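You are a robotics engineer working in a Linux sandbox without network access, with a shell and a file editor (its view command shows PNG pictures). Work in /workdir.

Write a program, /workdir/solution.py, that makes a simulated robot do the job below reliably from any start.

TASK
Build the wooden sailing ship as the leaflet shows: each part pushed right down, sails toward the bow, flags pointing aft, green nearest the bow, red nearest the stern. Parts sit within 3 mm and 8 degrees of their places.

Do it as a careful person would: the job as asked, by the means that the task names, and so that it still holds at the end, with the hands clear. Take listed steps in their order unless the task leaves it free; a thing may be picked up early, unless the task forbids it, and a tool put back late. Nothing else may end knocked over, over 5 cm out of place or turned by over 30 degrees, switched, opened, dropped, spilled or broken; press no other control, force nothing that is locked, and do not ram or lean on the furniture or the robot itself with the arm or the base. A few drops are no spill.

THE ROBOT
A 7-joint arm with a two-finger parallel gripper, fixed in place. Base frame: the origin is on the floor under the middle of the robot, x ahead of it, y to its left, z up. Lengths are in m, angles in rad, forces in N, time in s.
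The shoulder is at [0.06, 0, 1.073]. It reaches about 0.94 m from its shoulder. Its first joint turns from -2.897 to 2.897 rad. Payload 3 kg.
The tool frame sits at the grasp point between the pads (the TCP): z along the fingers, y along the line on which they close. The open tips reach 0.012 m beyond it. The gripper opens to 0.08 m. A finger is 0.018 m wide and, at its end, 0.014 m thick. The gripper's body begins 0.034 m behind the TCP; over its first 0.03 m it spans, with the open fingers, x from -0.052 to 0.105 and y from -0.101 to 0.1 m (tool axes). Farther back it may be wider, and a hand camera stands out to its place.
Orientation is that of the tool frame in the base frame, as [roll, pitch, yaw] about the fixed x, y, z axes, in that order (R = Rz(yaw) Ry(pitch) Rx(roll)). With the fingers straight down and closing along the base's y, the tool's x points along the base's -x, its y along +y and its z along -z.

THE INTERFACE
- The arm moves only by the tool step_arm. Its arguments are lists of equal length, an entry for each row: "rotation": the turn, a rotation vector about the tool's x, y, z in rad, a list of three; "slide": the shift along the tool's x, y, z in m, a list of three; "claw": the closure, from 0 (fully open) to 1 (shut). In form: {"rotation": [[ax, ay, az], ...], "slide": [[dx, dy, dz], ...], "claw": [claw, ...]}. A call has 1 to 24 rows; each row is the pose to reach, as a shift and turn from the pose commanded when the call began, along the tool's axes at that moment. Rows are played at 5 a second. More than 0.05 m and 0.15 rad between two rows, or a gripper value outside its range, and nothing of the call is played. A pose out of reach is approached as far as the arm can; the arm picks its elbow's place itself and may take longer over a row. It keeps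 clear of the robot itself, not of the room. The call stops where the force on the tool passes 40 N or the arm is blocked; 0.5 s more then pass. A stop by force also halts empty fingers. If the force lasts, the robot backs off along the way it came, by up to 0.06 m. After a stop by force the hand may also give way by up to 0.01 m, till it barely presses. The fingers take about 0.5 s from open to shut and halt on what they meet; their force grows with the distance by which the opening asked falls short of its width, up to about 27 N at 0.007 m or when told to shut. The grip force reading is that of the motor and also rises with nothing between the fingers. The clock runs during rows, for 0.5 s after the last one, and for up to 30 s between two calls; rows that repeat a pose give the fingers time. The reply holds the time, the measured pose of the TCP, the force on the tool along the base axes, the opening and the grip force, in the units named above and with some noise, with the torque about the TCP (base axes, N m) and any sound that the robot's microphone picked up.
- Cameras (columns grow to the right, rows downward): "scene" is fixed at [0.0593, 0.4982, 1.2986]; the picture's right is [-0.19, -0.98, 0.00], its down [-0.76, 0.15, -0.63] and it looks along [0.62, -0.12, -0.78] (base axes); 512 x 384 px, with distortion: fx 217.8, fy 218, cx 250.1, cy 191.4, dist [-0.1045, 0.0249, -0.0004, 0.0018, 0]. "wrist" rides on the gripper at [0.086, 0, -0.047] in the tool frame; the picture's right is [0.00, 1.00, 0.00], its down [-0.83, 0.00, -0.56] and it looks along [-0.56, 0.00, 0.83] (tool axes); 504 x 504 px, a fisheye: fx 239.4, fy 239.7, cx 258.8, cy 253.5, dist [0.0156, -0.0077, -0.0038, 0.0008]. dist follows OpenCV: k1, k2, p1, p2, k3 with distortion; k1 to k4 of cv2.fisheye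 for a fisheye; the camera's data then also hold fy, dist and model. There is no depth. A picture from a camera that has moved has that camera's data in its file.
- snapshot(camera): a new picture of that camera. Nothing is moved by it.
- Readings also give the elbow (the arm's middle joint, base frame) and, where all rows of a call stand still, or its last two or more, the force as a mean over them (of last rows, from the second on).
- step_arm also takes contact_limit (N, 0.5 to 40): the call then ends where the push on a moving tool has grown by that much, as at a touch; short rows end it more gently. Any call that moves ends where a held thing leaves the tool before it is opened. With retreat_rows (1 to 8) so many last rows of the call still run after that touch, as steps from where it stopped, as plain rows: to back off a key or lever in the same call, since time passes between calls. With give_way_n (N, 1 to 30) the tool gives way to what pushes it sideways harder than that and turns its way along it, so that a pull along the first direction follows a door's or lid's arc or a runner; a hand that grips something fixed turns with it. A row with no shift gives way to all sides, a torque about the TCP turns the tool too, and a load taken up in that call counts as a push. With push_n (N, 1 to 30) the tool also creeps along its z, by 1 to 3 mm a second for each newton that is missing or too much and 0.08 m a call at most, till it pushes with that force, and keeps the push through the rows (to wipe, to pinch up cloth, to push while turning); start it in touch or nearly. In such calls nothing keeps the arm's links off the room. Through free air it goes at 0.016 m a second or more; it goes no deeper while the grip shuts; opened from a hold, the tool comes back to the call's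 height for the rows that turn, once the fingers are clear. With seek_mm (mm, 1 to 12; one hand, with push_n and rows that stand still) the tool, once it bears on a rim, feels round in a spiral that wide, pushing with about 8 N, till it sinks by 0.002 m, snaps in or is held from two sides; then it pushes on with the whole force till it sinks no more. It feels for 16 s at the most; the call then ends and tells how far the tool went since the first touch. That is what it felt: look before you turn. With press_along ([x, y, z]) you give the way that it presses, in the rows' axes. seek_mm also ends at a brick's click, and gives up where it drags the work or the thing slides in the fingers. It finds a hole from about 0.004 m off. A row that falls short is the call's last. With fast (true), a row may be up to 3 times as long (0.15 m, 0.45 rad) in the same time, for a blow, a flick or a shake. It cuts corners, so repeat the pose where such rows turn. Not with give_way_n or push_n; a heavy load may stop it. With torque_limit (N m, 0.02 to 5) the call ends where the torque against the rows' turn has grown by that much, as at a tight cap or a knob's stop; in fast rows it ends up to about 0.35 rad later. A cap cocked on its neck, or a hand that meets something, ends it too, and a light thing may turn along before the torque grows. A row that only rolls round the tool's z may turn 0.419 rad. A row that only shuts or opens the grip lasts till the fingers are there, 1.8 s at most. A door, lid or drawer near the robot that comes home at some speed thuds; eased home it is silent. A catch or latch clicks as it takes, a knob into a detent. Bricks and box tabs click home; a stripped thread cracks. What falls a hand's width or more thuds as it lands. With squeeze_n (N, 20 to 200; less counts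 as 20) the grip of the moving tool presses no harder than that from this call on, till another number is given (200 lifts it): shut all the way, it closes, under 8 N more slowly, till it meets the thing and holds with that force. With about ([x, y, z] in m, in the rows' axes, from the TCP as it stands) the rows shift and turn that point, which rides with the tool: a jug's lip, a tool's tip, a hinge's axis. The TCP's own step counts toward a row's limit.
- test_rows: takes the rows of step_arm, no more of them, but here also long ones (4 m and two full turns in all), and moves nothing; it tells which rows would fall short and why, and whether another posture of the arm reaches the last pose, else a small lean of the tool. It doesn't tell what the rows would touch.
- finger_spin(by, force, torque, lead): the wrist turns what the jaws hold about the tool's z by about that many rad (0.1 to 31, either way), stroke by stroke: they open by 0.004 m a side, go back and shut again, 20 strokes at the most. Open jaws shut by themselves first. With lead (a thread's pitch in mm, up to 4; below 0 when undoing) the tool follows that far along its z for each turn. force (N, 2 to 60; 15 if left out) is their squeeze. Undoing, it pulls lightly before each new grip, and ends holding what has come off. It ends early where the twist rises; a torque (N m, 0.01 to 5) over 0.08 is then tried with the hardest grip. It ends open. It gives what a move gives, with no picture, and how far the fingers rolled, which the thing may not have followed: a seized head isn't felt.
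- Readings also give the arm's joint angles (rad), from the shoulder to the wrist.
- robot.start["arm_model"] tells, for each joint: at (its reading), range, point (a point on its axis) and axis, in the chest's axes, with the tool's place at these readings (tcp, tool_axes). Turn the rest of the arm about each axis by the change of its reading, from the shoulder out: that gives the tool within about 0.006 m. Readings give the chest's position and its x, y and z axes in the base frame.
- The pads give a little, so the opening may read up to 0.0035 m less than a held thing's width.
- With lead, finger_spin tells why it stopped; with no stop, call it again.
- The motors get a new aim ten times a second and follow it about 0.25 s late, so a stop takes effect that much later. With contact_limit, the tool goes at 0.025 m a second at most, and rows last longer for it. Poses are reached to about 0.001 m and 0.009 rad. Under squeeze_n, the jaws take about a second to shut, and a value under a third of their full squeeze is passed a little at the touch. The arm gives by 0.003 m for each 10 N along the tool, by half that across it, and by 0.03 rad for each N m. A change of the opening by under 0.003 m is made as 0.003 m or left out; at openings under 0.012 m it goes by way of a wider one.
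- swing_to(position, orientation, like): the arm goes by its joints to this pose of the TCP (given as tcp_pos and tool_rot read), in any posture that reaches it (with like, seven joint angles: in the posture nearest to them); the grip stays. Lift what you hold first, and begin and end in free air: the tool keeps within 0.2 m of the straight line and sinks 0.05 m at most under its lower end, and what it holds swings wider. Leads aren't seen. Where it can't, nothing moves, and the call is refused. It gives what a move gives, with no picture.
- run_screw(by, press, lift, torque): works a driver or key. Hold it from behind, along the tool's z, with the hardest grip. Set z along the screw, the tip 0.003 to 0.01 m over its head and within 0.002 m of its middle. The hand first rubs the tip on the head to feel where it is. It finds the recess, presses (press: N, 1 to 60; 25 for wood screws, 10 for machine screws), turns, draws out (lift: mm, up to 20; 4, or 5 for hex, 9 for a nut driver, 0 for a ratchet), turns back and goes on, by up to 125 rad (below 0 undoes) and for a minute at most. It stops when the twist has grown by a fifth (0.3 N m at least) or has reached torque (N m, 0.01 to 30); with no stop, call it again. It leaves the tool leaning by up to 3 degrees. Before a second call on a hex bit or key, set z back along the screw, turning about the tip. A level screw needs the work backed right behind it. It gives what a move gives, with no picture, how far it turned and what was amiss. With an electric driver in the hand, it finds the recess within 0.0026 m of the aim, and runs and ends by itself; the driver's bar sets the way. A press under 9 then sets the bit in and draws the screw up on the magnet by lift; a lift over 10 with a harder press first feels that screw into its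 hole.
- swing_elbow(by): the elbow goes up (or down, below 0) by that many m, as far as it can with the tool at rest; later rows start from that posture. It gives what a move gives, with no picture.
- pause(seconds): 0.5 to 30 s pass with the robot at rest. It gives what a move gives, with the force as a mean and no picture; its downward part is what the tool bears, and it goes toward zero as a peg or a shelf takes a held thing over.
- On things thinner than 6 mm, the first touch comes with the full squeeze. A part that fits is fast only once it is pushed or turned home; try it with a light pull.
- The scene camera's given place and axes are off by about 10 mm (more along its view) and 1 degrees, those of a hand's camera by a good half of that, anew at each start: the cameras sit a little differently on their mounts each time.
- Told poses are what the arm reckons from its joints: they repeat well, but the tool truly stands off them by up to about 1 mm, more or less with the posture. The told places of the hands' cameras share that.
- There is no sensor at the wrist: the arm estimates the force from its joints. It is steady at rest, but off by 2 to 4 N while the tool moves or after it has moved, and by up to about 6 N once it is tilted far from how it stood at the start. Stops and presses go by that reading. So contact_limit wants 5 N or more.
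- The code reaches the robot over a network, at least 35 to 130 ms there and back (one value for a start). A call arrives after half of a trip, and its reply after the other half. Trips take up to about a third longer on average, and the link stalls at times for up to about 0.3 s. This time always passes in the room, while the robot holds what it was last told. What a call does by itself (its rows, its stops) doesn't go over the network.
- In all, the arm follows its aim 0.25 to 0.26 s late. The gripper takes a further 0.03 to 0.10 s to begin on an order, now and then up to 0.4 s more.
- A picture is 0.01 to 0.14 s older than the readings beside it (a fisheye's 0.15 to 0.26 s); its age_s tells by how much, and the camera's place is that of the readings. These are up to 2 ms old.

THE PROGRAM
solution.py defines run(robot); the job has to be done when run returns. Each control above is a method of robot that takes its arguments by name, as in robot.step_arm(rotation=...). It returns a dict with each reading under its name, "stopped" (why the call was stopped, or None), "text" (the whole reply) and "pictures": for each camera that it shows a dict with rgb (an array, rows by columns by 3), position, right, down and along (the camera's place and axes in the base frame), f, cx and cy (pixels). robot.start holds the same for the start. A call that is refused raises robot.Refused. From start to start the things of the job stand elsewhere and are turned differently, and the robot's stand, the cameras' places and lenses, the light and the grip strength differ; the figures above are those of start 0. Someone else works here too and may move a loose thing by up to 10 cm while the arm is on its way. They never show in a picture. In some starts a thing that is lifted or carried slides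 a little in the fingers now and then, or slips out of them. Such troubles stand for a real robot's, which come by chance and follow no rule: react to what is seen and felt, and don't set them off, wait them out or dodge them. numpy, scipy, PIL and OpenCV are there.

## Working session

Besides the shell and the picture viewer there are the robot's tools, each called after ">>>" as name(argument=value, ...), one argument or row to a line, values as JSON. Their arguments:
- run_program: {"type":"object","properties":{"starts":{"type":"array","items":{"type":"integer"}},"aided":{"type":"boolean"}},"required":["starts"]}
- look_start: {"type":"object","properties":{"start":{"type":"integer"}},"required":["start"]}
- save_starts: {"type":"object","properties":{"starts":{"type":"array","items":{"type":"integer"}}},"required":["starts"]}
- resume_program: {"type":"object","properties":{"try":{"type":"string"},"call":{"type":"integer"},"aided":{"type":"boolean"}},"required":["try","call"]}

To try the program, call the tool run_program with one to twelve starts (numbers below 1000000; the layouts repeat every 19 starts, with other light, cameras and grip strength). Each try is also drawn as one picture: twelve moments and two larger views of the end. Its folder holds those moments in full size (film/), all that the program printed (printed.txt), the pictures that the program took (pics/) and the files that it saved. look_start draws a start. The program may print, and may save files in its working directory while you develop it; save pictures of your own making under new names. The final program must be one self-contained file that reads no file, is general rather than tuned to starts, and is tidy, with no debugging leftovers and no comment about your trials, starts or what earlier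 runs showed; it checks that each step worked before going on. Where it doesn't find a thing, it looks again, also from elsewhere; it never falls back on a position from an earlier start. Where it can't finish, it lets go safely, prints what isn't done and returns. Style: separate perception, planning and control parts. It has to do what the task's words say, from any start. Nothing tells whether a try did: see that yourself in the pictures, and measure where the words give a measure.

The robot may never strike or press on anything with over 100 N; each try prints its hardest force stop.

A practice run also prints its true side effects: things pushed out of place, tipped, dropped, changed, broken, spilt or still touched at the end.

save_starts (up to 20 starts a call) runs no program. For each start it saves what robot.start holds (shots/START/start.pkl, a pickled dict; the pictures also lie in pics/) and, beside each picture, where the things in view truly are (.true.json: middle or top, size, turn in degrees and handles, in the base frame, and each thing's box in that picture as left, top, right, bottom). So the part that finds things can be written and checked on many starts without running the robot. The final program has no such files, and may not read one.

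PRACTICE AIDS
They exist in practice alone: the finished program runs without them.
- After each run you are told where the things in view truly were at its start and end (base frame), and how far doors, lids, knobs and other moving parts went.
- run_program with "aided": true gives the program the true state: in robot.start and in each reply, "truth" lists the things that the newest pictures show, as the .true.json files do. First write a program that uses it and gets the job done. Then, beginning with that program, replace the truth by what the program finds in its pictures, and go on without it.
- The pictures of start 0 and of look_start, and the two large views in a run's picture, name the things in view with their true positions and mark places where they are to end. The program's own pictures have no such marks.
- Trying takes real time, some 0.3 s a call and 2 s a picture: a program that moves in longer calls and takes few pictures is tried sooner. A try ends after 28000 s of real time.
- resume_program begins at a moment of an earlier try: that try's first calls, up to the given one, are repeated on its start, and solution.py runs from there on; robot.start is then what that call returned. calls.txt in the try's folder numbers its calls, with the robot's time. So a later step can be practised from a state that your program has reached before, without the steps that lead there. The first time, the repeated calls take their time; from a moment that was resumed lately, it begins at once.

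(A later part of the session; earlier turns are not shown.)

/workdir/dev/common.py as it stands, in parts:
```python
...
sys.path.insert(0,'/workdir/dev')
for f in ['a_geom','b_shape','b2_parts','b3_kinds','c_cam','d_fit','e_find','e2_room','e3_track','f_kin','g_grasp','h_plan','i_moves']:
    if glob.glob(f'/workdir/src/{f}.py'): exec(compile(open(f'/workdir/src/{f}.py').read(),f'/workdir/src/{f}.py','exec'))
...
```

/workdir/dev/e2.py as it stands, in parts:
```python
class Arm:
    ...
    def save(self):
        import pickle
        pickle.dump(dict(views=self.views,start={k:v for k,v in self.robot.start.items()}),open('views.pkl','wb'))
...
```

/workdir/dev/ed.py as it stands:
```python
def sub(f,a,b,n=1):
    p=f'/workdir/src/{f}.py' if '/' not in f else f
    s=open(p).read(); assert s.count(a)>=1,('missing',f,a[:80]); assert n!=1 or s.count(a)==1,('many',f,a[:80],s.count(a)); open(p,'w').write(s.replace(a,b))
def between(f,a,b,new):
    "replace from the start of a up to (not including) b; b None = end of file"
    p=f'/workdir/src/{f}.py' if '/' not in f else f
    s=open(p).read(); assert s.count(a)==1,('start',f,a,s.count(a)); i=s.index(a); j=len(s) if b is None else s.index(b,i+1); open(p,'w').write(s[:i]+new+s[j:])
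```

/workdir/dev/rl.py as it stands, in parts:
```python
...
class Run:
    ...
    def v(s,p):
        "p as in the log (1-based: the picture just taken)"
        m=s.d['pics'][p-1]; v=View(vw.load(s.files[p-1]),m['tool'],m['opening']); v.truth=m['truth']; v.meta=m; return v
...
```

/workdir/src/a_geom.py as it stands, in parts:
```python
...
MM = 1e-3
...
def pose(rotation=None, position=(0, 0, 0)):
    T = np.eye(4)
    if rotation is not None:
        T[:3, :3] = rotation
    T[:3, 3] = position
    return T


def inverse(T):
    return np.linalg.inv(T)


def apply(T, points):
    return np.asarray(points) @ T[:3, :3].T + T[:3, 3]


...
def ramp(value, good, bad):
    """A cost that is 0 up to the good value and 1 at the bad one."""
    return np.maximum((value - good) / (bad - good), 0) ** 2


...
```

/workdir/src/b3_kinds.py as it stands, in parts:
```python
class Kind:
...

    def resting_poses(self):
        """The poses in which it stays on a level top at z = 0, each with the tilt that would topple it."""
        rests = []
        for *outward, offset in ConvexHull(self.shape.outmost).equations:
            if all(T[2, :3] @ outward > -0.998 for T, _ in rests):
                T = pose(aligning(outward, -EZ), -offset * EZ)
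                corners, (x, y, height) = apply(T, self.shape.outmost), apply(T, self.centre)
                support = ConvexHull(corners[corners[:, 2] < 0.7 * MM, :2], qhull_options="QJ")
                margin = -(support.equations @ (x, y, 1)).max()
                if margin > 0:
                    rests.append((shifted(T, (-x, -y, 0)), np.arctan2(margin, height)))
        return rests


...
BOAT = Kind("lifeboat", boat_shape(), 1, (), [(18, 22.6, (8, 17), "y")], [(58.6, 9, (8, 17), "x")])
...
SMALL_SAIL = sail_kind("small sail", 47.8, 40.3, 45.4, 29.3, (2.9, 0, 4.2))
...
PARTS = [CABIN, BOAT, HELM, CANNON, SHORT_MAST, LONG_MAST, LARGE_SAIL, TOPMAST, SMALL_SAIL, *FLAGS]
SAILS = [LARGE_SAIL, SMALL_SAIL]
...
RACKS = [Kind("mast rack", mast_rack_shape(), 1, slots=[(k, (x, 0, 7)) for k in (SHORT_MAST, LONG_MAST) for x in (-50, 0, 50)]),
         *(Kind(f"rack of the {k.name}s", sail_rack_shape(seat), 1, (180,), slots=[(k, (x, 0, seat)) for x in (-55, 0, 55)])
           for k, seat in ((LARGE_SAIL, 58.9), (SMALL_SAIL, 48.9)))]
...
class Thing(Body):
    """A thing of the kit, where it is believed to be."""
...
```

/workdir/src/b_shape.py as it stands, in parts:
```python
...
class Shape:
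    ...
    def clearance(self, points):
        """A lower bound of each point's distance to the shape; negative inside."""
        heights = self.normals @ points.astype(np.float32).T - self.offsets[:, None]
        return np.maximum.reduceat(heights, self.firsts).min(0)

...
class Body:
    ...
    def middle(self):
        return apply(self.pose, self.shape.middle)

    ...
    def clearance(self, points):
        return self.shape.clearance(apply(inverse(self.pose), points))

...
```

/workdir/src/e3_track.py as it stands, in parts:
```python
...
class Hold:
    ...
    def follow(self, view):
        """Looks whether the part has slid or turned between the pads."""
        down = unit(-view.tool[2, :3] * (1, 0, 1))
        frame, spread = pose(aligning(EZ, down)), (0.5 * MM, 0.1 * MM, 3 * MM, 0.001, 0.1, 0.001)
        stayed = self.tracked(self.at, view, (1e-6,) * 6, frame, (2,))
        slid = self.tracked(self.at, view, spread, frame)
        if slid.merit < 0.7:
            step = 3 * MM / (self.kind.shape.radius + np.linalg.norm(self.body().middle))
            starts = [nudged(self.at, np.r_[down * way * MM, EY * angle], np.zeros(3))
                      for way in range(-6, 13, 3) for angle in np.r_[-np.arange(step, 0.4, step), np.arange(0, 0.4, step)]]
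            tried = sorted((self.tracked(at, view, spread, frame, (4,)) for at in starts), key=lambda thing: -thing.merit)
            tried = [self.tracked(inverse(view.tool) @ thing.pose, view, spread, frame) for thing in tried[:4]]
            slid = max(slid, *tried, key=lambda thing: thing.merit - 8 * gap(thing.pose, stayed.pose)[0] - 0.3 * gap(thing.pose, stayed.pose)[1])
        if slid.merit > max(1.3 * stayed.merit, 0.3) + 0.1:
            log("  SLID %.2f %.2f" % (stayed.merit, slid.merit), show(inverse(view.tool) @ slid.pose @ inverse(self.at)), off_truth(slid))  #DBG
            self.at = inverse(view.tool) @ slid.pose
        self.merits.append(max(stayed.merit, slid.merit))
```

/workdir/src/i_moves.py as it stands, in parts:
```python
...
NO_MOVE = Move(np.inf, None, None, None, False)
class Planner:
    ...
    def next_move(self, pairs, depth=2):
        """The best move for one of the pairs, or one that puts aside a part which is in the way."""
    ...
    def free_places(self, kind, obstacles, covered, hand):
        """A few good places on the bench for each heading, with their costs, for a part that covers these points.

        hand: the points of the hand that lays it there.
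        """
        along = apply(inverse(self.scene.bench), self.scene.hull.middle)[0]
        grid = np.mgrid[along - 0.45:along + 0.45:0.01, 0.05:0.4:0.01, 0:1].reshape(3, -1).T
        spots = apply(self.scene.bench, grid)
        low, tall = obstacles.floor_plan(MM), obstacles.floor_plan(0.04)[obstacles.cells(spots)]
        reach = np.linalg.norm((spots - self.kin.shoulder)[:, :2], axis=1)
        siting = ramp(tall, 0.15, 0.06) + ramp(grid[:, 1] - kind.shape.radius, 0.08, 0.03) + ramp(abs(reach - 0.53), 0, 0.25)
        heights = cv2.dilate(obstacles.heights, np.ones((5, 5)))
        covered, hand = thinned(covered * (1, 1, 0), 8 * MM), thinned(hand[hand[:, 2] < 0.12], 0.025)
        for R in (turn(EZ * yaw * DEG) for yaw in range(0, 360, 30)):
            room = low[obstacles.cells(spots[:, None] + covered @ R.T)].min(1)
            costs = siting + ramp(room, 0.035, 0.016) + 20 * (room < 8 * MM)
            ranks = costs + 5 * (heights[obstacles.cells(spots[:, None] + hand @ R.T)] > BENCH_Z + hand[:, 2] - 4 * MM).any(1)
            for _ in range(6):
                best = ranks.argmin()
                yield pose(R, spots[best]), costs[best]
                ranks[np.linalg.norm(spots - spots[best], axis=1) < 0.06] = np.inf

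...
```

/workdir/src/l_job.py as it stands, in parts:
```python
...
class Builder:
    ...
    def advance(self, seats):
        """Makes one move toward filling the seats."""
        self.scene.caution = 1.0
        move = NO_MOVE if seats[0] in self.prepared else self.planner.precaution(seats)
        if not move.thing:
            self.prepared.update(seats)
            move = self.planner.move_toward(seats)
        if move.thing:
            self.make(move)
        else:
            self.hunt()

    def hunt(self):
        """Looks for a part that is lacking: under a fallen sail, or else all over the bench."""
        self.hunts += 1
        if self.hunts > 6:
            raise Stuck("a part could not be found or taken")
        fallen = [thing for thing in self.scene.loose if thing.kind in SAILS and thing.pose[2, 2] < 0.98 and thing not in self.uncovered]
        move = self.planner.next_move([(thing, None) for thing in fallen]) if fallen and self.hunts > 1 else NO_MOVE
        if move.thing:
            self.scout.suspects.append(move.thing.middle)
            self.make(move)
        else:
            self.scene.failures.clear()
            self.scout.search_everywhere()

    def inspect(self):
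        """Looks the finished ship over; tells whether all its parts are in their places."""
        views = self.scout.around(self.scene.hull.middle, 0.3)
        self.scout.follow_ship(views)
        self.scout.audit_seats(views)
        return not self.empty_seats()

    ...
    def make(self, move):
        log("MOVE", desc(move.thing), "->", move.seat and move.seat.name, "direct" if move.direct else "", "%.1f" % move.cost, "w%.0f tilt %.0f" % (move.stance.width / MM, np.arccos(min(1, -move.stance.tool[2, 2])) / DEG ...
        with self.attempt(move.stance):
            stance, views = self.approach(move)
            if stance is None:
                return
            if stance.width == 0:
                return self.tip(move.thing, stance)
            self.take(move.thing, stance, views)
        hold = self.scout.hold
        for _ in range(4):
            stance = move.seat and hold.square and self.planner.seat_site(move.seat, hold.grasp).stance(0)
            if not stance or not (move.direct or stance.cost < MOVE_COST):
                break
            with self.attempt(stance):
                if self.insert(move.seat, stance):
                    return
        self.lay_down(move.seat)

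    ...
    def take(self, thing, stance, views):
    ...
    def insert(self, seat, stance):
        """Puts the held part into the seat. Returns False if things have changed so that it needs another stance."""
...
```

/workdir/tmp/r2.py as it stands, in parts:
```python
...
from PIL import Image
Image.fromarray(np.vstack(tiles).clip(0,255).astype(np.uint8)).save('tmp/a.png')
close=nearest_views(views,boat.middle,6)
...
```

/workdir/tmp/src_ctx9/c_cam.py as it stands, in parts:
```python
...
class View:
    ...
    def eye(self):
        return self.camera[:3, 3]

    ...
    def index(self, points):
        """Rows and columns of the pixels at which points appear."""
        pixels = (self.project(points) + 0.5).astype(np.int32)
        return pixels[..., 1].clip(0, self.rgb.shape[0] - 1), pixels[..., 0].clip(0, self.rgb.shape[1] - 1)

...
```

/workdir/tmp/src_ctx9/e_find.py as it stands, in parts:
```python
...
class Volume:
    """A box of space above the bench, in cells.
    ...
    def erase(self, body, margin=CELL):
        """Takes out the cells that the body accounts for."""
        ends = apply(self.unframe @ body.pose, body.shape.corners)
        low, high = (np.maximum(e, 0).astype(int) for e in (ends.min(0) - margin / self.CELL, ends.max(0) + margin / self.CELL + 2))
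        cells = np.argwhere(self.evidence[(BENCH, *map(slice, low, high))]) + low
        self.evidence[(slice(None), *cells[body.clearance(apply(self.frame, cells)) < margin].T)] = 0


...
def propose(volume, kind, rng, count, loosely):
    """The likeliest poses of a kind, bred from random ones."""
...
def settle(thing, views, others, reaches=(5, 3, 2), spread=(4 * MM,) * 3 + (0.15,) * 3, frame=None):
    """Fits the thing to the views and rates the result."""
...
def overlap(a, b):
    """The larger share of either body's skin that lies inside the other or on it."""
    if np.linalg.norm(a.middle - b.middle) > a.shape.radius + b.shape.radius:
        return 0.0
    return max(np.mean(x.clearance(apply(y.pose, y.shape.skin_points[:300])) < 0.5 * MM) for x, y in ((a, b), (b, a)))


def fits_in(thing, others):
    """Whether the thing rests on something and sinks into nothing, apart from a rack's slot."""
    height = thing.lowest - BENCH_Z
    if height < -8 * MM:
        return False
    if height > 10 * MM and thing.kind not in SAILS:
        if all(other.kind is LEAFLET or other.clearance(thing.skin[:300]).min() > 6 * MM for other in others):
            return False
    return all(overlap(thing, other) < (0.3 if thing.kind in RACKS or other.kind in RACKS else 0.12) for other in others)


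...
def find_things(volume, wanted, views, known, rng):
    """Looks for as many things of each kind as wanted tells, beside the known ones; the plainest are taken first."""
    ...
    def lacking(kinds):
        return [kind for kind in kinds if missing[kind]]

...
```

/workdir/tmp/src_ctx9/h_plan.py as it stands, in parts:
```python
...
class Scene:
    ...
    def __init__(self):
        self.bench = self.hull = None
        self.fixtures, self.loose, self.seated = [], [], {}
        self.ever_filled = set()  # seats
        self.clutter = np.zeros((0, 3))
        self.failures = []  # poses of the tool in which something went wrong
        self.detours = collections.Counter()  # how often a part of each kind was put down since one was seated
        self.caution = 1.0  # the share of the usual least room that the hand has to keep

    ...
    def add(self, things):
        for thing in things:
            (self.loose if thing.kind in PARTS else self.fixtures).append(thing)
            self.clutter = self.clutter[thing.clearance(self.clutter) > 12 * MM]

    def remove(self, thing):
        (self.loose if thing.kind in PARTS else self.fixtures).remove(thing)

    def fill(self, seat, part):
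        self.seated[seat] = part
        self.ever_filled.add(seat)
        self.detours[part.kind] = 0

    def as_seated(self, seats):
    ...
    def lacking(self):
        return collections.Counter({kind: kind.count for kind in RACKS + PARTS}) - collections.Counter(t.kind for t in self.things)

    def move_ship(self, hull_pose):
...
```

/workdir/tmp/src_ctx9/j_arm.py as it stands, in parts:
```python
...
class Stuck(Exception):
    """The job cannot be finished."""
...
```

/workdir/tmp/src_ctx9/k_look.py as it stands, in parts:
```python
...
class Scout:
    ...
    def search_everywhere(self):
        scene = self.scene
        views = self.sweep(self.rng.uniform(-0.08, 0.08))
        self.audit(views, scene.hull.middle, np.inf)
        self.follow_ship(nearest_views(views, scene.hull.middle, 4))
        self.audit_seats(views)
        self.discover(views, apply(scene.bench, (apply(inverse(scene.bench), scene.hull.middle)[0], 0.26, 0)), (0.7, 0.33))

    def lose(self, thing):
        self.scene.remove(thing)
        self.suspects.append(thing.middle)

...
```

```bash
cd /workdir && cp -r src tmp/src_ctx10 && grep -n "def ramp" -A6 src/*.py && cat dev/ed.py dev/dbg.py
```

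```text
src/a_geom.py:84:def ramp(value, good, bad):
src/a_geom.py-85-    """A cost that is 0 up to the good value and 1 at the bad one."""
src/a_geom.py-86-    return np.maximum((value - good) / (bad - good), 0) ** 2
src/a_geom.py-87-
src/a_geom.py-88-
src/a_geom.py-89-def thinned(points, spacing):
src/a_geom.py-90-    return points[np.unique(np.round(points / spacing), axis=0, return_index=True)[1]]
def sub(f,a,b,n=1):
    p=f'/workdir/src/{f}.py' if '/' not in f else f
    s=open(p).read(); assert s.count(a)>=1,('missing',f,a[:80]); assert n!=1 or s.count(a)==1,('many',f,a[:80],s.count(a)); open(p,'w').write(s.replace(a,b))
def between(f,a,b,new):
    "replace from the start of a up to (not including) b; b None = end of file"
    p=f'/workdir/src/{f}.py' if '/' not in f else f
    s=open(p).read(); assert s.count(a)==1,('start',f,a,s.count(a)); i=s.index(a); j=len(s) if b is None else s.index(b,i+1); open(p,'w').write(s[:i]+new+s[j:])

import resource, os, pickle, time, traceback
np.set_printoptions(suppress=True, linewidth=200)
DEV = dict(film=True, calls=0, pics=[], truth=[], states=[], clock=0.0, file=open("log.txt", "w"))


def show(T):
    return "[%s|%s]" % (" ".join("%.1f" % x for x in T[:3, 3] * 1e3), " ".join("%.1f" % x for x in turn_vector(T[:3, :3]) / DEG))


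def log(*words):
    print("%4.0f c%d p%d" % (DEV["clock"], DEV["calls"], len(DEV["pics"])), *words, file=DEV["file"], flush=True)


def desc(f):
    a, r = np.degrees(np.arctan2(-f.pose[2, 0], f.pose[2, 2])), np.degrees(np.arcsin(np.clip(f.pose[2, 1], -1, 1)))
    return f.kind.name + ("" if abs(a) + abs(r) < 8 else " a%d r%d" % (a, r)) + "@%.0f,%.0f" % tuple(f.middle[:2] * 1e3)


def sound(reply):
    DEV["clock"] = reply.get("time_s", DEV["clock"])
    for line in reply["text"].split("\n"):
        if any(w in line for w in ("sound", "heard", "short", "thud", "click")):
            log("  SAYS", line[:200])


def keep(arm, reply):
    DEV["truth"] = reply.get("truth") or []
    DEV["pics"].append(dict(call=DEV["calls"], tool=arm.tool, opening=arm.opening, truth=DEV["truth"], joints=arm.joints))


def off_truth(thing):
    same = [t for t in DEV["truth"] if thing.kind.name in t["name"]]
    if not same:
        return ""
    t = min(same, key=lambda t: np.linalg.norm(thing.middle - t["centre"]))
    if np.linalg.norm(thing.middle - t["centre"]) > 0.04:
        return "T?"
    return "T(%s) y%.0f t%s/%.0f" % (" ".join("%.0f" % x for x in (np.array(t["centre"]) - thing.middle) * 1e3), (t["yaw"] - heading(thing.pose[:3, 0]) / DEG + 180) % 360 - 180, t["tilt"], np.arccos(min(1, thing.pose[2, 2])) / DEG)


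class Counted:
    def __init__(self, robot):
        self.robot, self.start, self.Refused = robot, robot.start, robot.Refused

    def __getattr__(self, name):
        def call(**kw):
            reply = getattr(self.robot, name)(**kw)
            DEV["calls"] += 1
            return reply
        return call


def checkpoint(b):
    sc = b.scene
    if sc.hull is None:
        return
    pack = lambda things: [(t.kind.name, t.pose) for t in things]
    DEV["states"].append(dict(call=DEV["calls"], bench=sc.bench, hull=sc.hull.pose, things=pack(sc.fixtures + sc.loose), clutter=sc.clutter, failures=list(sc.failures),
                              seated={s.name: t.pose for s, t in sc.seated.items()}, mount_error=View.mount_error, mount=b.arm.mount, aim=b.arm.aim, closure=b.arm.closure,
                              suspects=list(b.scout.suspects), holding=bool(b.scout.hold)))
    pickle.dump(dict(states=DEV["states"], pics=DEV["pics"], start=DEV["start"]), open("state.pkl", "wb"))
    DEV.setdefault("t0", os.path.getmtime("state.pkl"))
    if os.path.getmtime("state.pkl") - DEV["t0"] > 60 * LIMIT and not DEV.get("over"):
        DEV["over"] = True
        raise Stuck("the practice time is over")


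import fcntl


def gated(function):
    def call(*a, **k):
        while True:
            for n in range(3):
                f = open("/tmp/gate%d" % n, "w")
                try:
                    fcntl.flock(f, fcntl.LOCK_EX | fcntl.LOCK_NB)
                except OSError:
                    f.close()
                    continue
                try:
                    return function(*a, **k)
                finally:
                    f.close()
            import select
            select.select([], [], [], 2)
    return call


Scout.discover = gated(Scout.discover)


def resume(b):
    if RESUME is None:
        return False
    s, sc = RESUME["state"], b.scene
    kinds = {k.name: k for k in RACKS + PARTS + [LEAFLET]}
    sc.bench, sc.hull, sc.failures = s["bench"], Thing(HULL, s["hull"]), s["failures"]
    sc.add([Thing(kinds[n], p) for n, p in s["things"]])
    sc.clutter = s["clutter"]
    sc.seated.update({seat: Thing(seat.kind, s["seated"][seat.name]) for seats in STEPS for seat in seats if seat.name in s["seated"]})
    sc.ever_filled.update(sc.seated)
    View.mount_error, b.arm.mount, b.arm.aim, b.arm.closure, b.scout.suspects = s["mount_error"], s["mount"], s["aim"], s["closure"], s["suspects"]
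    return True


real_run = run


def run(robot):
    robot = Counted(robot)
    if RESUME is not None:
        robot.start = {**RESUME["start"], **{k: v for k, v in robot.start.items() if k != "pictures"}, "arm_model": RESUME["start"]["arm_model"]}
        DEV["calls"] = RESUME["state"]["call"]
    DEV["start"] = {k: v for k, v in robot.start.items() if k != "pictures"}
    DEV["start"]["pictures"] = {"wrist": {k: v for k, v in robot.start["pictures"]["wrist"].items() if k != "rgb"}}
    log(os.getcwd(), os.cpu_count(), os.path.exists("/workdir/src"))
    try:
        real_run(robot)
    except Exception:
        log(traceback.format_exc())
        print(traceback.format_exc()[-600:])
```

```bash
cd /workdir && cat dev/t_find.py dev/data.py; cat src/j_arm.py
```

```text
import sys; sys.path.insert(0,'/workdir/dev')
from data import *
for k in eval(sys.argv[1]):
    V,h,b,L=room(k); S=tagged(V,'survey')+tagged(V,'calib'); T=truths(V); t=time.time()
    vol=volume_of(k,V,h,b,L); t1=time.time()-t
    rng=np.random.default_rng(int(sys.argv[2]) if len(sys.argv)>2 else 0); LOG=[]
    F=find_things(vol,{x:x.count for x in RACKS+PARTS},S,[h,L],rng,lambda l,t,a:LOG.append((l,t,a)))
    miss=[x.name for x in RACKS+PARTS if sum(f.kind is x for f in F)<x.count]
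    bad=[x['name'] for x in T if x['name']!='ship hull' and not any(np.linalg.norm(f.middle-x['centre'])<0.005 and f.kind.name in x['name'] for f in F)]
    late=['%.2f:%s %.2f'%(l,t.kind.name,t.merit) for l,t,a in LOG if a and l<0.475]
    false=max([(round(float(t.merit),2),t.kind.name) for l,t,a in LOG if all(overlap(t,f)<0.12 for f in F)]+[(0,'')])
    print(k,'t %.0f %.0f'%(t1,time.time()-t),'MISS',miss,'BAD',bad,'late',late,'min %.2f'%min(f.merit for f in F),flush=True)
    pickle.dump([(f.kind.name,f.pose,f.merit) for f in F],open(f'/workdir/tmp/found_{k}.pkl','wb'))
    pickle.dump(find_clutter(vol,F+[h,L]),open(f'/workdir/tmp/clutter_{k}.pkl','wb'))
from common import *
import os
RUN={3:(8,3),9:(8,9)}
for s in (19,20,21,23,24,25,26,27,29): RUN[s%19]=(11,s)
for s in range(30,38): RUN[s%19]=(12,s)
HULLS=HULL.shape
def hull_truth(V):
    h=[t for t in truths(V) if t['name']=='ship hull'][0]
    return upright_at(*h['centre'][:2],h['yaw'])@pose(None,(-0.024,0,0))
def layout(k):
    V=loadv(*RUN[k]); f='/workdir/dev/sets.pkl'
    D=pickle.load(open(f,'rb')) if os.path.exists(f) else {}
    if k not in D:
        View.mount_error=np.eye(4); h=Body(HULLS,hull_truth(V)); s=calibrate(h,tagged(V,'calib'))
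        D[k]=(View.mount_error,h.pose,s); pickle.dump(D,open(f,'wb'))
    View.mount_error=D[k][0]
    return V,Body(HULLS,D[k][1]),D[k][2]
def mosaic(V,h,w=1.15,d=0.62,res=0.0015,z=0.755):
    c=h.pose[:3,3]; ang=np.round(heading(c)/DEG/45)*45*DEG; n=level(ang); t=np.cross(n,EZ)
    a,b=np.meshgrid(np.arange(-w/2,w/2,res),np.arange(0.22,0.22-d,-res))
    P=(c*[1,1,0]+z*EZ+a[...,None]*t+b[...,None]*n).reshape(-1,3)
    best=np.full(len(P),9.); out=np.zeros((len(P),3),np.uint8)
    for v in V:
        dist=np.linalg.norm((P-v.camera[:3,3])[:,:2],axis=1); i=np.flatnonzero((dist<best)&(dist<0.4)); i=i[v.shows(P[i])]
        out[i]=sample(v.rgb,v.project(P[i])); best[i]=dist[i]
    return out.reshape(*a.shape,3)
SH={'ship cabin':cabin_shape(),'lifeboat':boat_shape(),'ship helm':helm_shape(),'model cannon':cannon_shape(),'short mast':mast_shape(112),'long mast':mast_shape(132),
 'topmast':topmast_shape(),'large sail':sail_shape(63.8,55,61.8,38.2),'small sail':sail_shape(47.8,40.3,45.4,29.3),'red flag':flag_shape(RED),'green flag':flag_shape(GREEN),'yellow flag':flag_shape(YELLOW)}
def true_bodies(V):
    out=[]
    for t in truths(V):
        if t['name'] in SH:
            sh=SH[t['name']]; tilt={43:-43,51:-51,90:90,180:180,0:0}.get(t['tilt'])
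            if tilt is None: continue
            R=turn(EZ*t['yaw']*DEG)@turn(EY*tilt*DEG)
            b=Body(sh,pose(R,np.array(t['centre'])-R@sh.middle)); b.name=t['name']; b.tilt=t['tilt']
            if all(np.linalg.norm(b.middle-o.middle)>0.005 for o in out): out.append(b)
    return out
def nearest(V,p,n):
    V=[v for v in V if v.shows(p[None])[0]]
    return sorted(V,key=lambda v:np.linalg.norm(v.camera[:3,3]-p))[:n]
def bench_corner(h):
    c=h.pose[:3,3]; ang=np.round(heading(c)/DEG/45)*45*DEG
    return pose(turn(EZ*(ang-np.pi/2)),c*[1,1,0]+0.74*EZ)@pose(None,(-0.65,-0.4,0))
EDGE={}
def edge_of(k):
    r,s=RUN[k]; w=open(f'/workdir/runs/{r:03d}_start{s}/printed.txt').read().split()
    if 'edge' in w: i=w.index('edge'); return float(w[i+1])*DEG,float(w[i+2])
def corner_of(k,h):
    ang,off=edge_of(k); R=turn(EZ*(ang-np.pi/2)); s0=(h.pose[:3,3]@R)[0]
    return pose(R,R@(s0-0.62,off-0.02,0.74))
def label(T,t):
    m=t.middle; x=min(T,key=lambda x:np.linalg.norm(m-x['centre'])); d=np.linalg.norm(m-x['centre'])
    return (x['name']+':%.0f'%(d*1e3)) if d<0.02 else '%.2f,%.2f'%tuple(m[:2])
def room(k):
    V=loadv(*RUN[k]); m,h,b,l=pickle.load(open('/workdir/dev/room.pkl','rb'))[k]; View.mount_error=m
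    return V,Thing(HULL,h),b,Thing(LEAFLET,l)
KN={x.name:x for x in RACKS+PARTS}
def volume_of(k,V,h,b,L,fresh=False):
    f=f'/workdir/tmp/vol_{k}.npz'; x=apply(inverse(b),h.pose[:3,3])[0]; c=b@pose(None,(x-0.62,-0.066,0)); S=tagged(V,'survey')+tagged(V,'calib')
    if os.path.exists(f) and not fresh:
        vol=Volume.__new__(Volume); d=np.load(f); vol.evidence=d['e']; vol.frame=d['f']; vol.unframe=np.linalg.inv(vol.frame); vol.counts=np.array(vol.evidence.shape[1:])
    else:
        vol=Volume(b,(x-0.66,-0.066,0),(x+0.66,0.59,0.15),S,[h]); vol.erase(h); vol.erase(L); np.savez_compressed(f,e=vol.evidence,f=vol.frame)
    return vol
def found(k): return [Thing(KN[n],p) for n,p,m in pickle.load(open(f'/workdir/tmp/found_{k}.pkl','rb'))]


# =============================================================================
# Control: the arm
# =============================================================================

class Trouble(Exception):
    """Something did not go as planned."""


class FellShort(Trouble):
    """The arm did not come to where it was sent."""


class Stuck(Exception):
    """The job cannot be finished."""


class Arm:
    """Moves the tool. Rows count from the commanded pose, which is therefore kept track of as aim."""

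    FULL_OPENING = 0.08
    FAST, STEADY, GENTLE, SLOW = 0.045, 0.02, 0.01, 0.005  # lengths of rows

    def __init__(self, robot):
        self.robot = robot
        self.read(robot.start)
        self.aim, self.closure = self.tool, 1 - min(self.opening / self.FULL_OPENING, 1)
        self.mount = inverse(self.tool) @ camera_pose(robot.start["pictures"]["wrist"])
        self.loaded = False

    def read(self, reply):
        self.tool = pose(Rotation.from_euler("xyz", reply["tool_rot"]).as_matrix(), reply["tcp_pos"])
        self.joints, self.opening = np.array(reply["joint angles"]), reply["gripper_width"]
        self.force = np.linalg.norm(reply["force"])
        self.reply = reply  #DBG

    def order(self, control, **arguments):
        try:
            reply = control(**arguments)
        except self.robot.Refused as refusal:
            raise Trouble("the robot refused a move") from refusal
        self.read(reply)
        sound(reply)  #DBG
        return reply

    def play(self, poses, **options):
        """Goes through the poses; tells whether it came to the last one without being stopped."""
        for first in range(0, len(poses), 20):
            some = np.array(poses[first:first + 20])
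            rows = inverse(self.aim) @ some
            reply = self.order(self.robot.step_arm, rotation=turn_vector(rows[:, :3, :3]).tolist(), slide=rows[:, :3, 3].tolist(),
                               claw=[self.closure] * len(rows), **options)
            if reply["stopped"] and "as much as was asked" not in reply["stopped"]: log("STOP", reply["stopped"], show(self.tool))  #DBG
            short = "out of reach" in reply["text"]
            self.aim = self.tool if reply["stopped"] or short else some[-1]
            if self.loaded and self.empty:
                self.loaded = False
                raise Trouble("the part slipped out of the fingers")
            if short and self.misses(10 * MM, poses[-1]):
                raise FellShort("the arm fell short")
            if reply["stopped"] or short:
                return not reply["stopped"]
        return True

    @property
    def empty(self):
        return self.opening < 0.4 * MM

    def rows(self, poses, step):
        """Evenly spaced rows from the commanded pose through these poses."""
        poses = [self.aim, *poses]
        times = np.cumsum([0] + [max(apart / step, angle / 0.135) + 1e-6 for apart, angle in map(gap, poses, poses[1:])])
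        places = np.interp(np.linspace(0, times[-1], int(times[-1]) + 2)[1:], times, np.arange(len(poses)))
        return [between(poses[k], poses[k + 1], place - k) for place in places for k in [min(int(place), len(poses) - 2)]]

    def follow(self, poses, step):
        """Moves through free air along the poses and comes to rest."""
        if not self.play(self.rows(poses, step) + [poses[-1]] * (2 if step > self.STEADY else 1)):
            raise Trouble("the arm was stopped on its way")
        if self.misses(3 * MM) and self.force > 10:
            log("BLOCKED", show(inverse(self.aim) @ self.tool), self.joints, self.reply["force"])  #DBG
            self.play(self.rows([shifted(self.tool, 0.02 * EZ)], self.GENTLE))
            raise Trouble("the hand met something")
        if self.misses(6 * MM):
            log("  lag", show(inverse(self.aim) @ self.tool))  #DBG
            self.play([self.aim] * 3)
        if self.misses(3 * MM):
            if self.misses(5 * MM): log("SHORT", show(inverse(self.aim) @ self.tool), self.joints, self.reply["force"])  #DBG
            far, self.aim = self.misses(10 * MM), self.tool
            if far:
                raise FellShort("the arm fell short")

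    def misses(self, limit, goal=None):
        apart, angle = gap(self.aim if goal is None else goal, self.tool)
        return max(apart, 0.12 * angle) > limit

    def corrected(self, goal):
        """The pose to command so that the tool truly comes to a goal nearby."""
        return goal @ inverse(self.tool) @ self.aim

    def move(self, goal, step=STEADY):
        self.follow([self.corrected(goal)], step)

    def feel(self, poses, force, step=SLOW):
        """Moves slowly through the poses, but stops where it meets this force; tells whether it came to the last."""
        return self.play(self.rows([self.corrected(at) for at in poses], step), contact_limit=force)

    def creep(self, goal):
        """Moves in among things, where it should touch nothing."""
        if not self.feel([goal], 9, self.STEADY) and gap(self.tool, goal)[0] > 2 * MM:
            log("TOUCH", show(inverse(goal) @ self.tool), self.joints, self.reply["force"])  #DBG
            self.move(shifted(self.tool, 0.01 * EZ), self.GENTLE)
            raise Trouble("something is in the way")

    def ease_off(self):
        """Stops pushing."""
        self.play([self.tool] * 2)

    def set_opening(self, width):
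        """The fingers go to this width with the next move."""
        self.closure = 1 - min(width / self.FULL_OPENING, 1)

    def open(self, width):
        self.loaded = False
        self.set_opening(width)
        self.play([self.aim] * 2)

    def shut(self):
        self.set_opening(0)
        self.play([self.aim] * 3)

    def raise_elbow(self):
        self.order(self.robot.swing_elbow, by=0.2)
        self.aim = self.tool

    def look(self):
        reply = self.robot.snapshot(camera="wrist")
        picture = reply["pictures"]["wrist"]
        self.tool = camera_pose(picture) @ inverse(self.mount)
        keep(self, reply)  #DBG
        return View(picture, self.tool, self.opening)
```

```bash
cd /workdir && cat > tmp/e1.py <<'E'
import sys; sys.path.insert(0,'/workdir/dev')
from ed import *
sub('e_find','''    return all(overlap(thing, other) < (0.3 if thing.kind in RACKS or other.kind in RACKS else 0.12) for other in others)
''','''    return all(overlap(thing, other) < (0.3 if thing.kind.holds(other.kind) or other.kind.holds(thing.kind) else 0.12) for other in others)
''')
sub('b3_kinds','''    def resting_poses(self):''','''    def holds(self, other):
        return any(kind is other for kind, _ in self.slots or ())

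    def resting_poses(self):''')
sub('h_plan','''        self.clutter = np.zeros((0, 3))
''','''        self.doubted = []  # loose parts that could not be taken, and so may have been seen wrongly
        self.cleared = []  # places from which parts were put aside since one was seated
        self.clutter = np.zeros((0, 3))
''')
sub('h_plan','''            self.clutter = self.clutter[thing.clearance(self.clutter) > 12 * MM]
''','''            self.clutter = self.clutter[thing.clearance(self.clutter) > 12 * MM]
            alike = [other for other in self.things if other.kind is thing.kind]
            for other in [other for other in alike if other in self.doubted][:max(0, len(alike) - thing.kind.count)]:
                self.remove(other)
''')
sub('h_plan','''        self.detours[part.kind] = 0
''','''        self.detours[part.kind], self.doubted, self.cleared = 0, [], []
''')
sub('h_plan','''        return collections.Counter({kind: kind.count for kind in RACKS + PARTS}) - collections.Counter(t.kind for t in self.things)
''','''        known = collections.Counter(thing.kind for thing in self.things if thing not in self.doubted)
        return collections.Counter({kind: kind.count for kind in RACKS + PARTS}) - known
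''')
sub('i_moves','''ramp(abs(reach - 0.53), 0, 0.25)
''','''ramp(abs(reach - 0.53), 0, 0.25)
        siting += sum(ramp(np.linalg.norm((spots - place)[:, :2], axis=1), 0.14, 0.07) for place in self.scene.cleared)
''')
between('l_job','    def hunt(self):','    def inspect(self):','''    def hunt(self, seats):
        """Looks for a part that is lacking or was seen wrongly: where it seemed to be, under a fallen sail, and all over the bench."""
        scene, scout = self.scene, self.scout
        self.hunts += 1
        if self.hunts > 8:
            raise Stuck("a part could not be found or taken")
        scene.doubted = [thing for thing in scene.loose if any(thing.kind is seat.kind for seat in seats)]
        fallen = [thing for thing in scene.loose if thing.kind in SAILS and thing.pose[2, 2] < 0.98 and thing not in self.uncovered]
        move = self.planner.next_move([(thing, None) for thing in fallen]) if fallen and self.hunts > 1 else NO_MOVE
        if move.thing:
            scout.suspects.append(move.thing.middle)
            self.make(move)
        elif scene.doubted and self.hunts % 3 == 1:
            for thing in scene.doubted:
                scout.lose(thing)
        else:
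            scene.failures.clear()
            scout.search_everywhere()

''')
sub('l_job','            self.hunt()\n','            self.hunt(seats)\n')
sub('l_job','''            self.take(move.thing, stance, views)
        hold''','''            self.take(move.thing, stance, views)
        if not move.seat:
            self.scene.cleared.append(move.thing.middle)
        hold''')
E
python tmp/e1.py && cat dev/common.py && cat > tmp/r4.py <<'E'
import sys; sys.path.insert(0,'/workdir/dev')
from rl import *
r=Run(26,152)
sc=r.scene(64)
views=[r.v(p) for p in range(11,32)]
ap=apply(inverse(sc.bench),sc.hull.middle)[0]
for seed in range(3):
    vol=Volume(sc.bench,(ap-.66,-.066,0),(ap+.66,.59,.15),views,[sc.hull]); known=[sc.hull,sc.fixtures[0]]
    for t in known: vol.erase(t)
    F=find_things(vol,{x:x.count for x in RACKS+PARTS},views,known,np.random.default_rng(seed))
    print(len(F),[(t.kind.name,(t.middle*1e3).round(),round(t.merit,2)) for t in F if t.kind is BOAT])
E
OMP_NUM_THREADS=1 python tmp/r4.py
```

```text
import pickle,glob,sys,time,json
sys.path.insert(0,'/workdir/dev')
for f in ['a_geom','b_shape','b2_parts','b3_kinds','c_cam','d_fit','e_find','e2_room','e3_track','f_kin','g_grasp','h_plan','i_moves']:
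    if glob.glob(f'/workdir/src/{f}.py'): exec(compile(open(f'/workdir/src/{f}.py').read(),f'/workdir/src/{f}.py','exec'))
import view as vw
CAM=pose(Rotation.from_matrix(np.array([[0,1,0],[-0.8275,0,-0.5615],[-0.5615,0,0.8275]]).T).as_matrix(),(0.086,0,-0.047))
def loadv(run,start):
    d=pickle.load(open(f'/workdir/runs/{run:03d}_start{start}/views.pkl','rb')); out=[]
    for x in d['views']:
        v=View(x['pic'],x['tool'],x['opening']); v.tag=x['tag']; v.truth=x.get('truth'); v.joints=x['joints']; out.append(v)
    return out
def loadp(run):
    out=[]
    for p in vw.pics(run)[1:]:
        v=View(p,None,0.08); v.tool=v.told@inverse(CAM); out.append(v)
    return out
def truths(V):
    seen={}
    for v in V:
        for t in v.truth or []: seen[(t['name'],tuple(t['centre']))]=t
    return list(seen.values())
def ortho(v,T,w,h,res):
    a,b=np.meshgrid((np.arange(int(w/res))+.5)*res-w/2,h/2-(np.arange(int(h/res))+.5)*res)
    uv=v.project(apply(T,np.stack([a,b,0*a],-1))).astype(np.float32)
    return cv2.remap(v.rgb,uv,None,cv2.INTER_CUBIC)
def crop(v,c,size,n,pts=(),up=EZ):
    """pinhole crop looking at c; pts: list of (points,color)"""
    e=v.camera[:3,3]; a=unit(c-e); r=unit(np.cross(a,up if abs(a@up)<0.995 else v.camera[:3,1])); u=np.cross(r,a)
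    im=vw.bright(ortho(v,pose(np.array([r,u,-a]).T,c),size,size,size/n*0.9999)).copy(); D=np.linalg.norm(c-e)
    for P,col in pts:
        Q=P-e; k=D/(Q@a)*n/size
        for x,y in zip(Q@r*k+n/2-.5,-(Q@u)*k+n/2-.5):
            if abs(x)<1e4 and abs(y)<1e4: cv2.circle(im,(int(x*16),int(y*16)),12,col,-1,cv2.LINE_AA,4)
    return im
def overlay(v,bodies,c,size,n,col=(0,0,255)):
    return crop(v,c,size,n,[(apply(b.pose,visible_edges(v,b,bodies)[0]),col) for b in bodies])
def shape_fit(make,par,free,items,reaches=(4,3,2,2,1.5),mount=False,spread=None,lam=1.0):
    """items: list of [pose, views, others]; refines par[free] and poses"""
    for reach in reaches:
        sh=make(par); D=[]
        for k in free:
            p2=dict(par); p2[k]+=1e-3; s2=make(p2)
            D.append((s2.edge_points-sh.edge_points)/1e-3 if s2.edge_points.shape==sh.edge_points.shape else 0*sh.edge_points)
        D=np.array(D).reshape(len(free),-1,3) if free else np.zeros((0,len(sh.edge_points),3)); tree=cKDTree(sh.edge_points); n=len(free)+6*len(items)+6
        sp=spread if spread is not None else [.01]*3+[.2]*3
        A=np.diag([lam]*len(free)+list(1/np.square(sp))*len(items)+([1e4]*3+[1e3]*3 if mount else [1e16]*6)); b=np.zeros(n); st=[0,0,0]
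        bodies=[Body(sh,it[0]) for it in items]
        for i,(B,it) in enumerate(zip(bodies,items)):
            for v in it[1]:
                m=EdgeMatch(v,B,it[2],reach)
                if not len(m.points): continue
                w,g,o,wt=m.terms(reach*0.6); idx=tree.query(m.points)[1]
                J=np.zeros((len(w),n)); J[:,:len(free)]=np.einsum('knc,nc->nk',D[:,idx],g@B.pose[:3,:3])
                J[:,len(free)+6*i:len(free)+6*i+6]=twist_jacobian(w,g,B.middle); cam=v.camera
                J[:,-6:]=-twist_jacobian(apply(inverse(cam),w),g@cam[:3,:3],0)
                A+=(J.T*wt)@J; b+=(J.T*wt)@o; st[0]+=(wt*o*o).sum(); st[1]+=wt.sum(); st[2]+=m.weight.sum()
        x=np.linalg.solve(A,b)
        for k,d in zip(free,x): par[k]+=d
        for i,(B,it) in enumerate(zip(bodies,items)): it[0]=nudged(B.pose,x[len(free)+6*i:len(free)+6*i+6],B.middle)
        View.mount_error=View.mount_error@pose(turn(x[-3:]),x[-6:-3])
    sd=np.sqrt(np.diag(np.linalg.inv(A)))
    print('rms %.2f support %.2f'%(np.sqrt(st[0]/st[1]),st[1]/st[2]),' '.join('%s=%.2f(%.2f)'%(k,par[k],s) for k,s in zip(free,sd)))
def show(T): return str((T[:3,3]*1e3).round(2))+' '+str((Rotation.from_matrix(T[:3,:3]).as_euler('xyz')/DEG).round(2))
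def tagged(V,t): return [v for v in V if v.tag==t]
def grid(im,T0,res,step=0.01,w=None):
    h,w=im.shape[:2]; im=im.copy()
    for k in range(-60,61):
        x=int(w/2+(k*step-T0[0])/res); y=int(h/2-(k*step-T0[1])/res)
        if 0<=x<w: cv2.line(im,(x,0),(x,h),(0,0,255) if k else (255,0,0),1); cv2.putText(im,str(int(round(k*step*1000))),(x+2,10),0,0.35,(0,0,0))
        if 0<=y<h: cv2.line(im,(0,y),(w,y),(0,0,255) if k else (255,0,0),1); cv2.putText(im,str(int(round(k*step*1000))),(2,y-2),0,0.35,(0,0,0))
    return im
def og(v,T,c,w,h,res,step=0.01):
    im=vw.bright(ortho(v,T@pose(None,(*c,0)),w,h,res)); return cv2.addWeighted(im,0.75,grid(im,c,res,step),0.25,0)
def upright_at(x,y,yaw,z=0.74): return pose(turn(EZ*yaw*DEG),(x,y,z))
XZ=pose(np.array([EX,EZ,-EY]).T); YZ=pose(np.array([EY,EZ,EX]).T)
23 [('lifeboat', array([599., 156., 749.]), np.float64(0.44))]
22 []
23 [('lifeboat', array([599., 156., 749.]), np.float64(0.45))]
```

```bash
cd /workdir && grep -vE "checkpoint|again|pinch" runs/025_start150/log.txt | cut -c1-170 | head -50
```

```text
   0 c0 p0 /workdir/runs/025_start150 2 True
  33 c22 p11 hull 0.85 [486.6 529.9 740.1|-0.0 -0.0 -44.1] [4.7 -0.2 11.7|-0.6 0.8 0.2]
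  33 c22 p11   elbow [ 0.236  0.84   0.846  1.491 -0.663  1.127 -2.714]
  87 c66 p32 found 22 lacking ['large sail']
  87 c66 p32 MOVE small sail a179 r0@515,158 -> small sail in the middle  6.3 w7 tilt 0
 122 c70 p34   seen 0.70 [-0.2 0.0 -0.0|0.0 0.4 0.0] T(2 2 0) y0 t180/180
 134 c81 p38   held 0.89 askew [-0.5 -0.7 -1.1|0.6 0.1 -0.0] T(-1 2 1) y0 t175/180
 145 c85 p39   SLID 0.39 0.68 [1.0 -0.3 -0.6|0.0 0.5 0.0] T(-1 1 -2) y-1 t147/140
 150 c88 p39   rolling [1.8 0.3 -1.1|-0.1 0.0 -0.0] [0.2, -0.7, 0.5]
 153 c91 p40   roll [(180, [0.75, 0.215, 0.761])] [0.8, -0.2, -0.4]
 156 c94 p41   roll [(180, [0.75, 0.215, 0.761])] [-1.2, -0.3, -0.6]
 159 c97 p42   roll [(180, [0.75, 0.215, 0.761])] [-0.5, -1.8, 1.9]
 162 c100 p43   roll [(180, [0.75, 0.215, 0.761])] [-0.6, 0.6, 0.4]
 165 c103 p44   roll [(180, [0.75, 0.215, 0.761])] [-0.1, 1.1, -0.2]
 171 c109 p46   laid small sail a-43 r0@753,257 0.01 [0.4 -0.7 -0.3|1.1 0.0 1.2] T?
 171 c109 p46 search [0.75218091 0.25675062 0.74666634]
 187 c122 p52 found ['small sail a-179 r0@751,216'] lacking ['large sail']
 187 c122 p52 found [] lacking ['large sail']
 187 c122 p52 MOVE small sail a-179 r0@751,216 -> small sail in the middle  6.5 w7 tilt 0
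 199 c126 p54   seen 0.68 [-0.2 0.2 -0.5|-0.0 -0.2 -0.3] T(-0 -1 0) y0 t180/180
 212 c137 p58   held 0.73 askew [0.6 0.3 -2.0|-1.1 1.6 -0.3] T(1 -0 -1) y-3 t178/178
 222 c141 p59   SLID 0.25 0.66 [1.5 0.1 1.8|-0.0 -0.4 -0.0] T(-1 4 -2) y-4 t143/140
 222 c141 p59   elbow [-0.239  1.033  0.693  1.616  0.143  0.209 -2.719]
 232 c147 p60   rolling [2.1 0.0 -3.5|0.1 0.0 -0.0] [-1.2, 1.2, -0.3]
 235 c150 p61   roll [(146, [0.773, 0.271, 0.769])] [0.7, 2.8, 3.8]
 238 c153 p62   roll [(180, [0.78, 0.283, 0.761])] [-1.3, 2.2, -1.5]
 241 c156 p63   roll [(180, [0.78, 0.283, 0.761])] [-1.0, 2.1, -2.5]
 244 c159 p64   roll [(180, [0.78, 0.283, 0.761])] [-0.1, 1.6, -2.3]
 247 c162 p65   roll [(180, [0.78, 0.283, 0.761])] [-1.3, 1.6, -0.8]
 253 c168 p67   laid small sail a-83 r0@762,236 0.04 [10.6 3.5 6.4|1.7 -40.3 0.9] T?
 253 c168 p67 search [0.76154404 0.24202387 0.74666634]
 268 c180 p73 found [] lacking ['large sail', 'small sail']
```

```bash
cd /workdir && cat > tmp/r5.py <<'E'
import sys; sys.path.insert(0,'/workdir/dev')
from rl import *
r=Run(25,150)
sc=r.scene(168)
print(sc.lacking())
views=[r.v(p) for p in range(68,74)]
P=np.array([.78,.283,.761])
tiles=[]
for v in views:
    y,x=v.index(P); im=cv2.copyMakeBorder(np.ascontiguousarray(v.rgb),100,100,100,100,0)
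    tiles.append(cv2.resize(im[y:y+200,x:x+200],None,fx=2,fy=2,interpolation=cv2.INTER_CUBIC)); print(v.eye.round(3))
from PIL import Image
Image.fromarray(np.vstack([np.hstack(tiles[:3]),np.hstack(tiles[3:])])).save('tmp/a.png')
centre=np.array([.7615,.242,.7467])
m=apply(inverse(sc.bench),centre)[:2]
for seed in range(4):
    vol=Volume(sc.bench,(*np.maximum(m-.18,(-9,-.066)),0),(*(m+.18),.15),views,sc.ship)
    for t in sc.things: vol.erase(t)
    rng=np.random.default_rng(seed)
    for at in propose(vol,SMALL_SAIL,rng,4,True):
        t=settle(Thing(SMALL_SAIL,at),views,sc.things,(6,4,2)); print('  ',(t.middle*1e3).round(),'%.2f %.2f'%(t.pose[2,2],t.merit),fits_in(t,sc.things))
    F=find_things(vol,sc.lacking(),views,sc.things,rng)
    print([(t.kind.name,(t.middle*1e3).round(),round(t.merit,2)) for t in F])
for t in sc.things:
    if np.linalg.norm(t.middle-P)<.15: print(t.kind.name,t.middle.round(3))
E
OMP_NUM_THREADS=1 python tmp/r5.py
```

```text
Counter({<common.Kind object at 0x7ff122a8d9d0>: 1, <common.Kind object at 0x7ff122aaa750>: 1})
[0.634 0.204 0.94 ]
[0.641 0.325 0.939]
[0.662 0.282 0.939]
[0.686 0.223 0.939]
[0.704 0.161 0.94 ]
[0.714 0.113 0.939]
   [782. 283. 757.] 0.14 0.22 True
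   [761. 290. 785.] -0.34 0.11 True
   [781. 282. 758.] 0.01 0.22 True
   [615. 155. 776.] -0.90 0.08 True
[]
   [781. 282. 758.] 0.01 0.23 True
   [761. 288. 790.] -0.24 0.16 True
   [780. 282. 759.] -0.01 0.24 True
   [746. 304. 761.] -0.98 0.09 True
[]
   [780. 282. 758.] -0.01 0.22 True
   [761. 292. 785.] -0.30 0.14 True
   [781. 284. 756.] 0.17 0.24 True
   [581. 287. 788.] 0.21 0.10 True
[]
   [781. 282. 758.] 0.01 0.23 True
   [763. 289. 782.] -0.42 0.15 True
   [783. 284. 755.] 0.18 0.25 True
   [622. 156. 782.] -0.99 0.12 True
[]
topmast [0.853 0.366 0.784]
topmast [0.671 0.246 0.784]
cannon [0.764 0.377 0.751]
```

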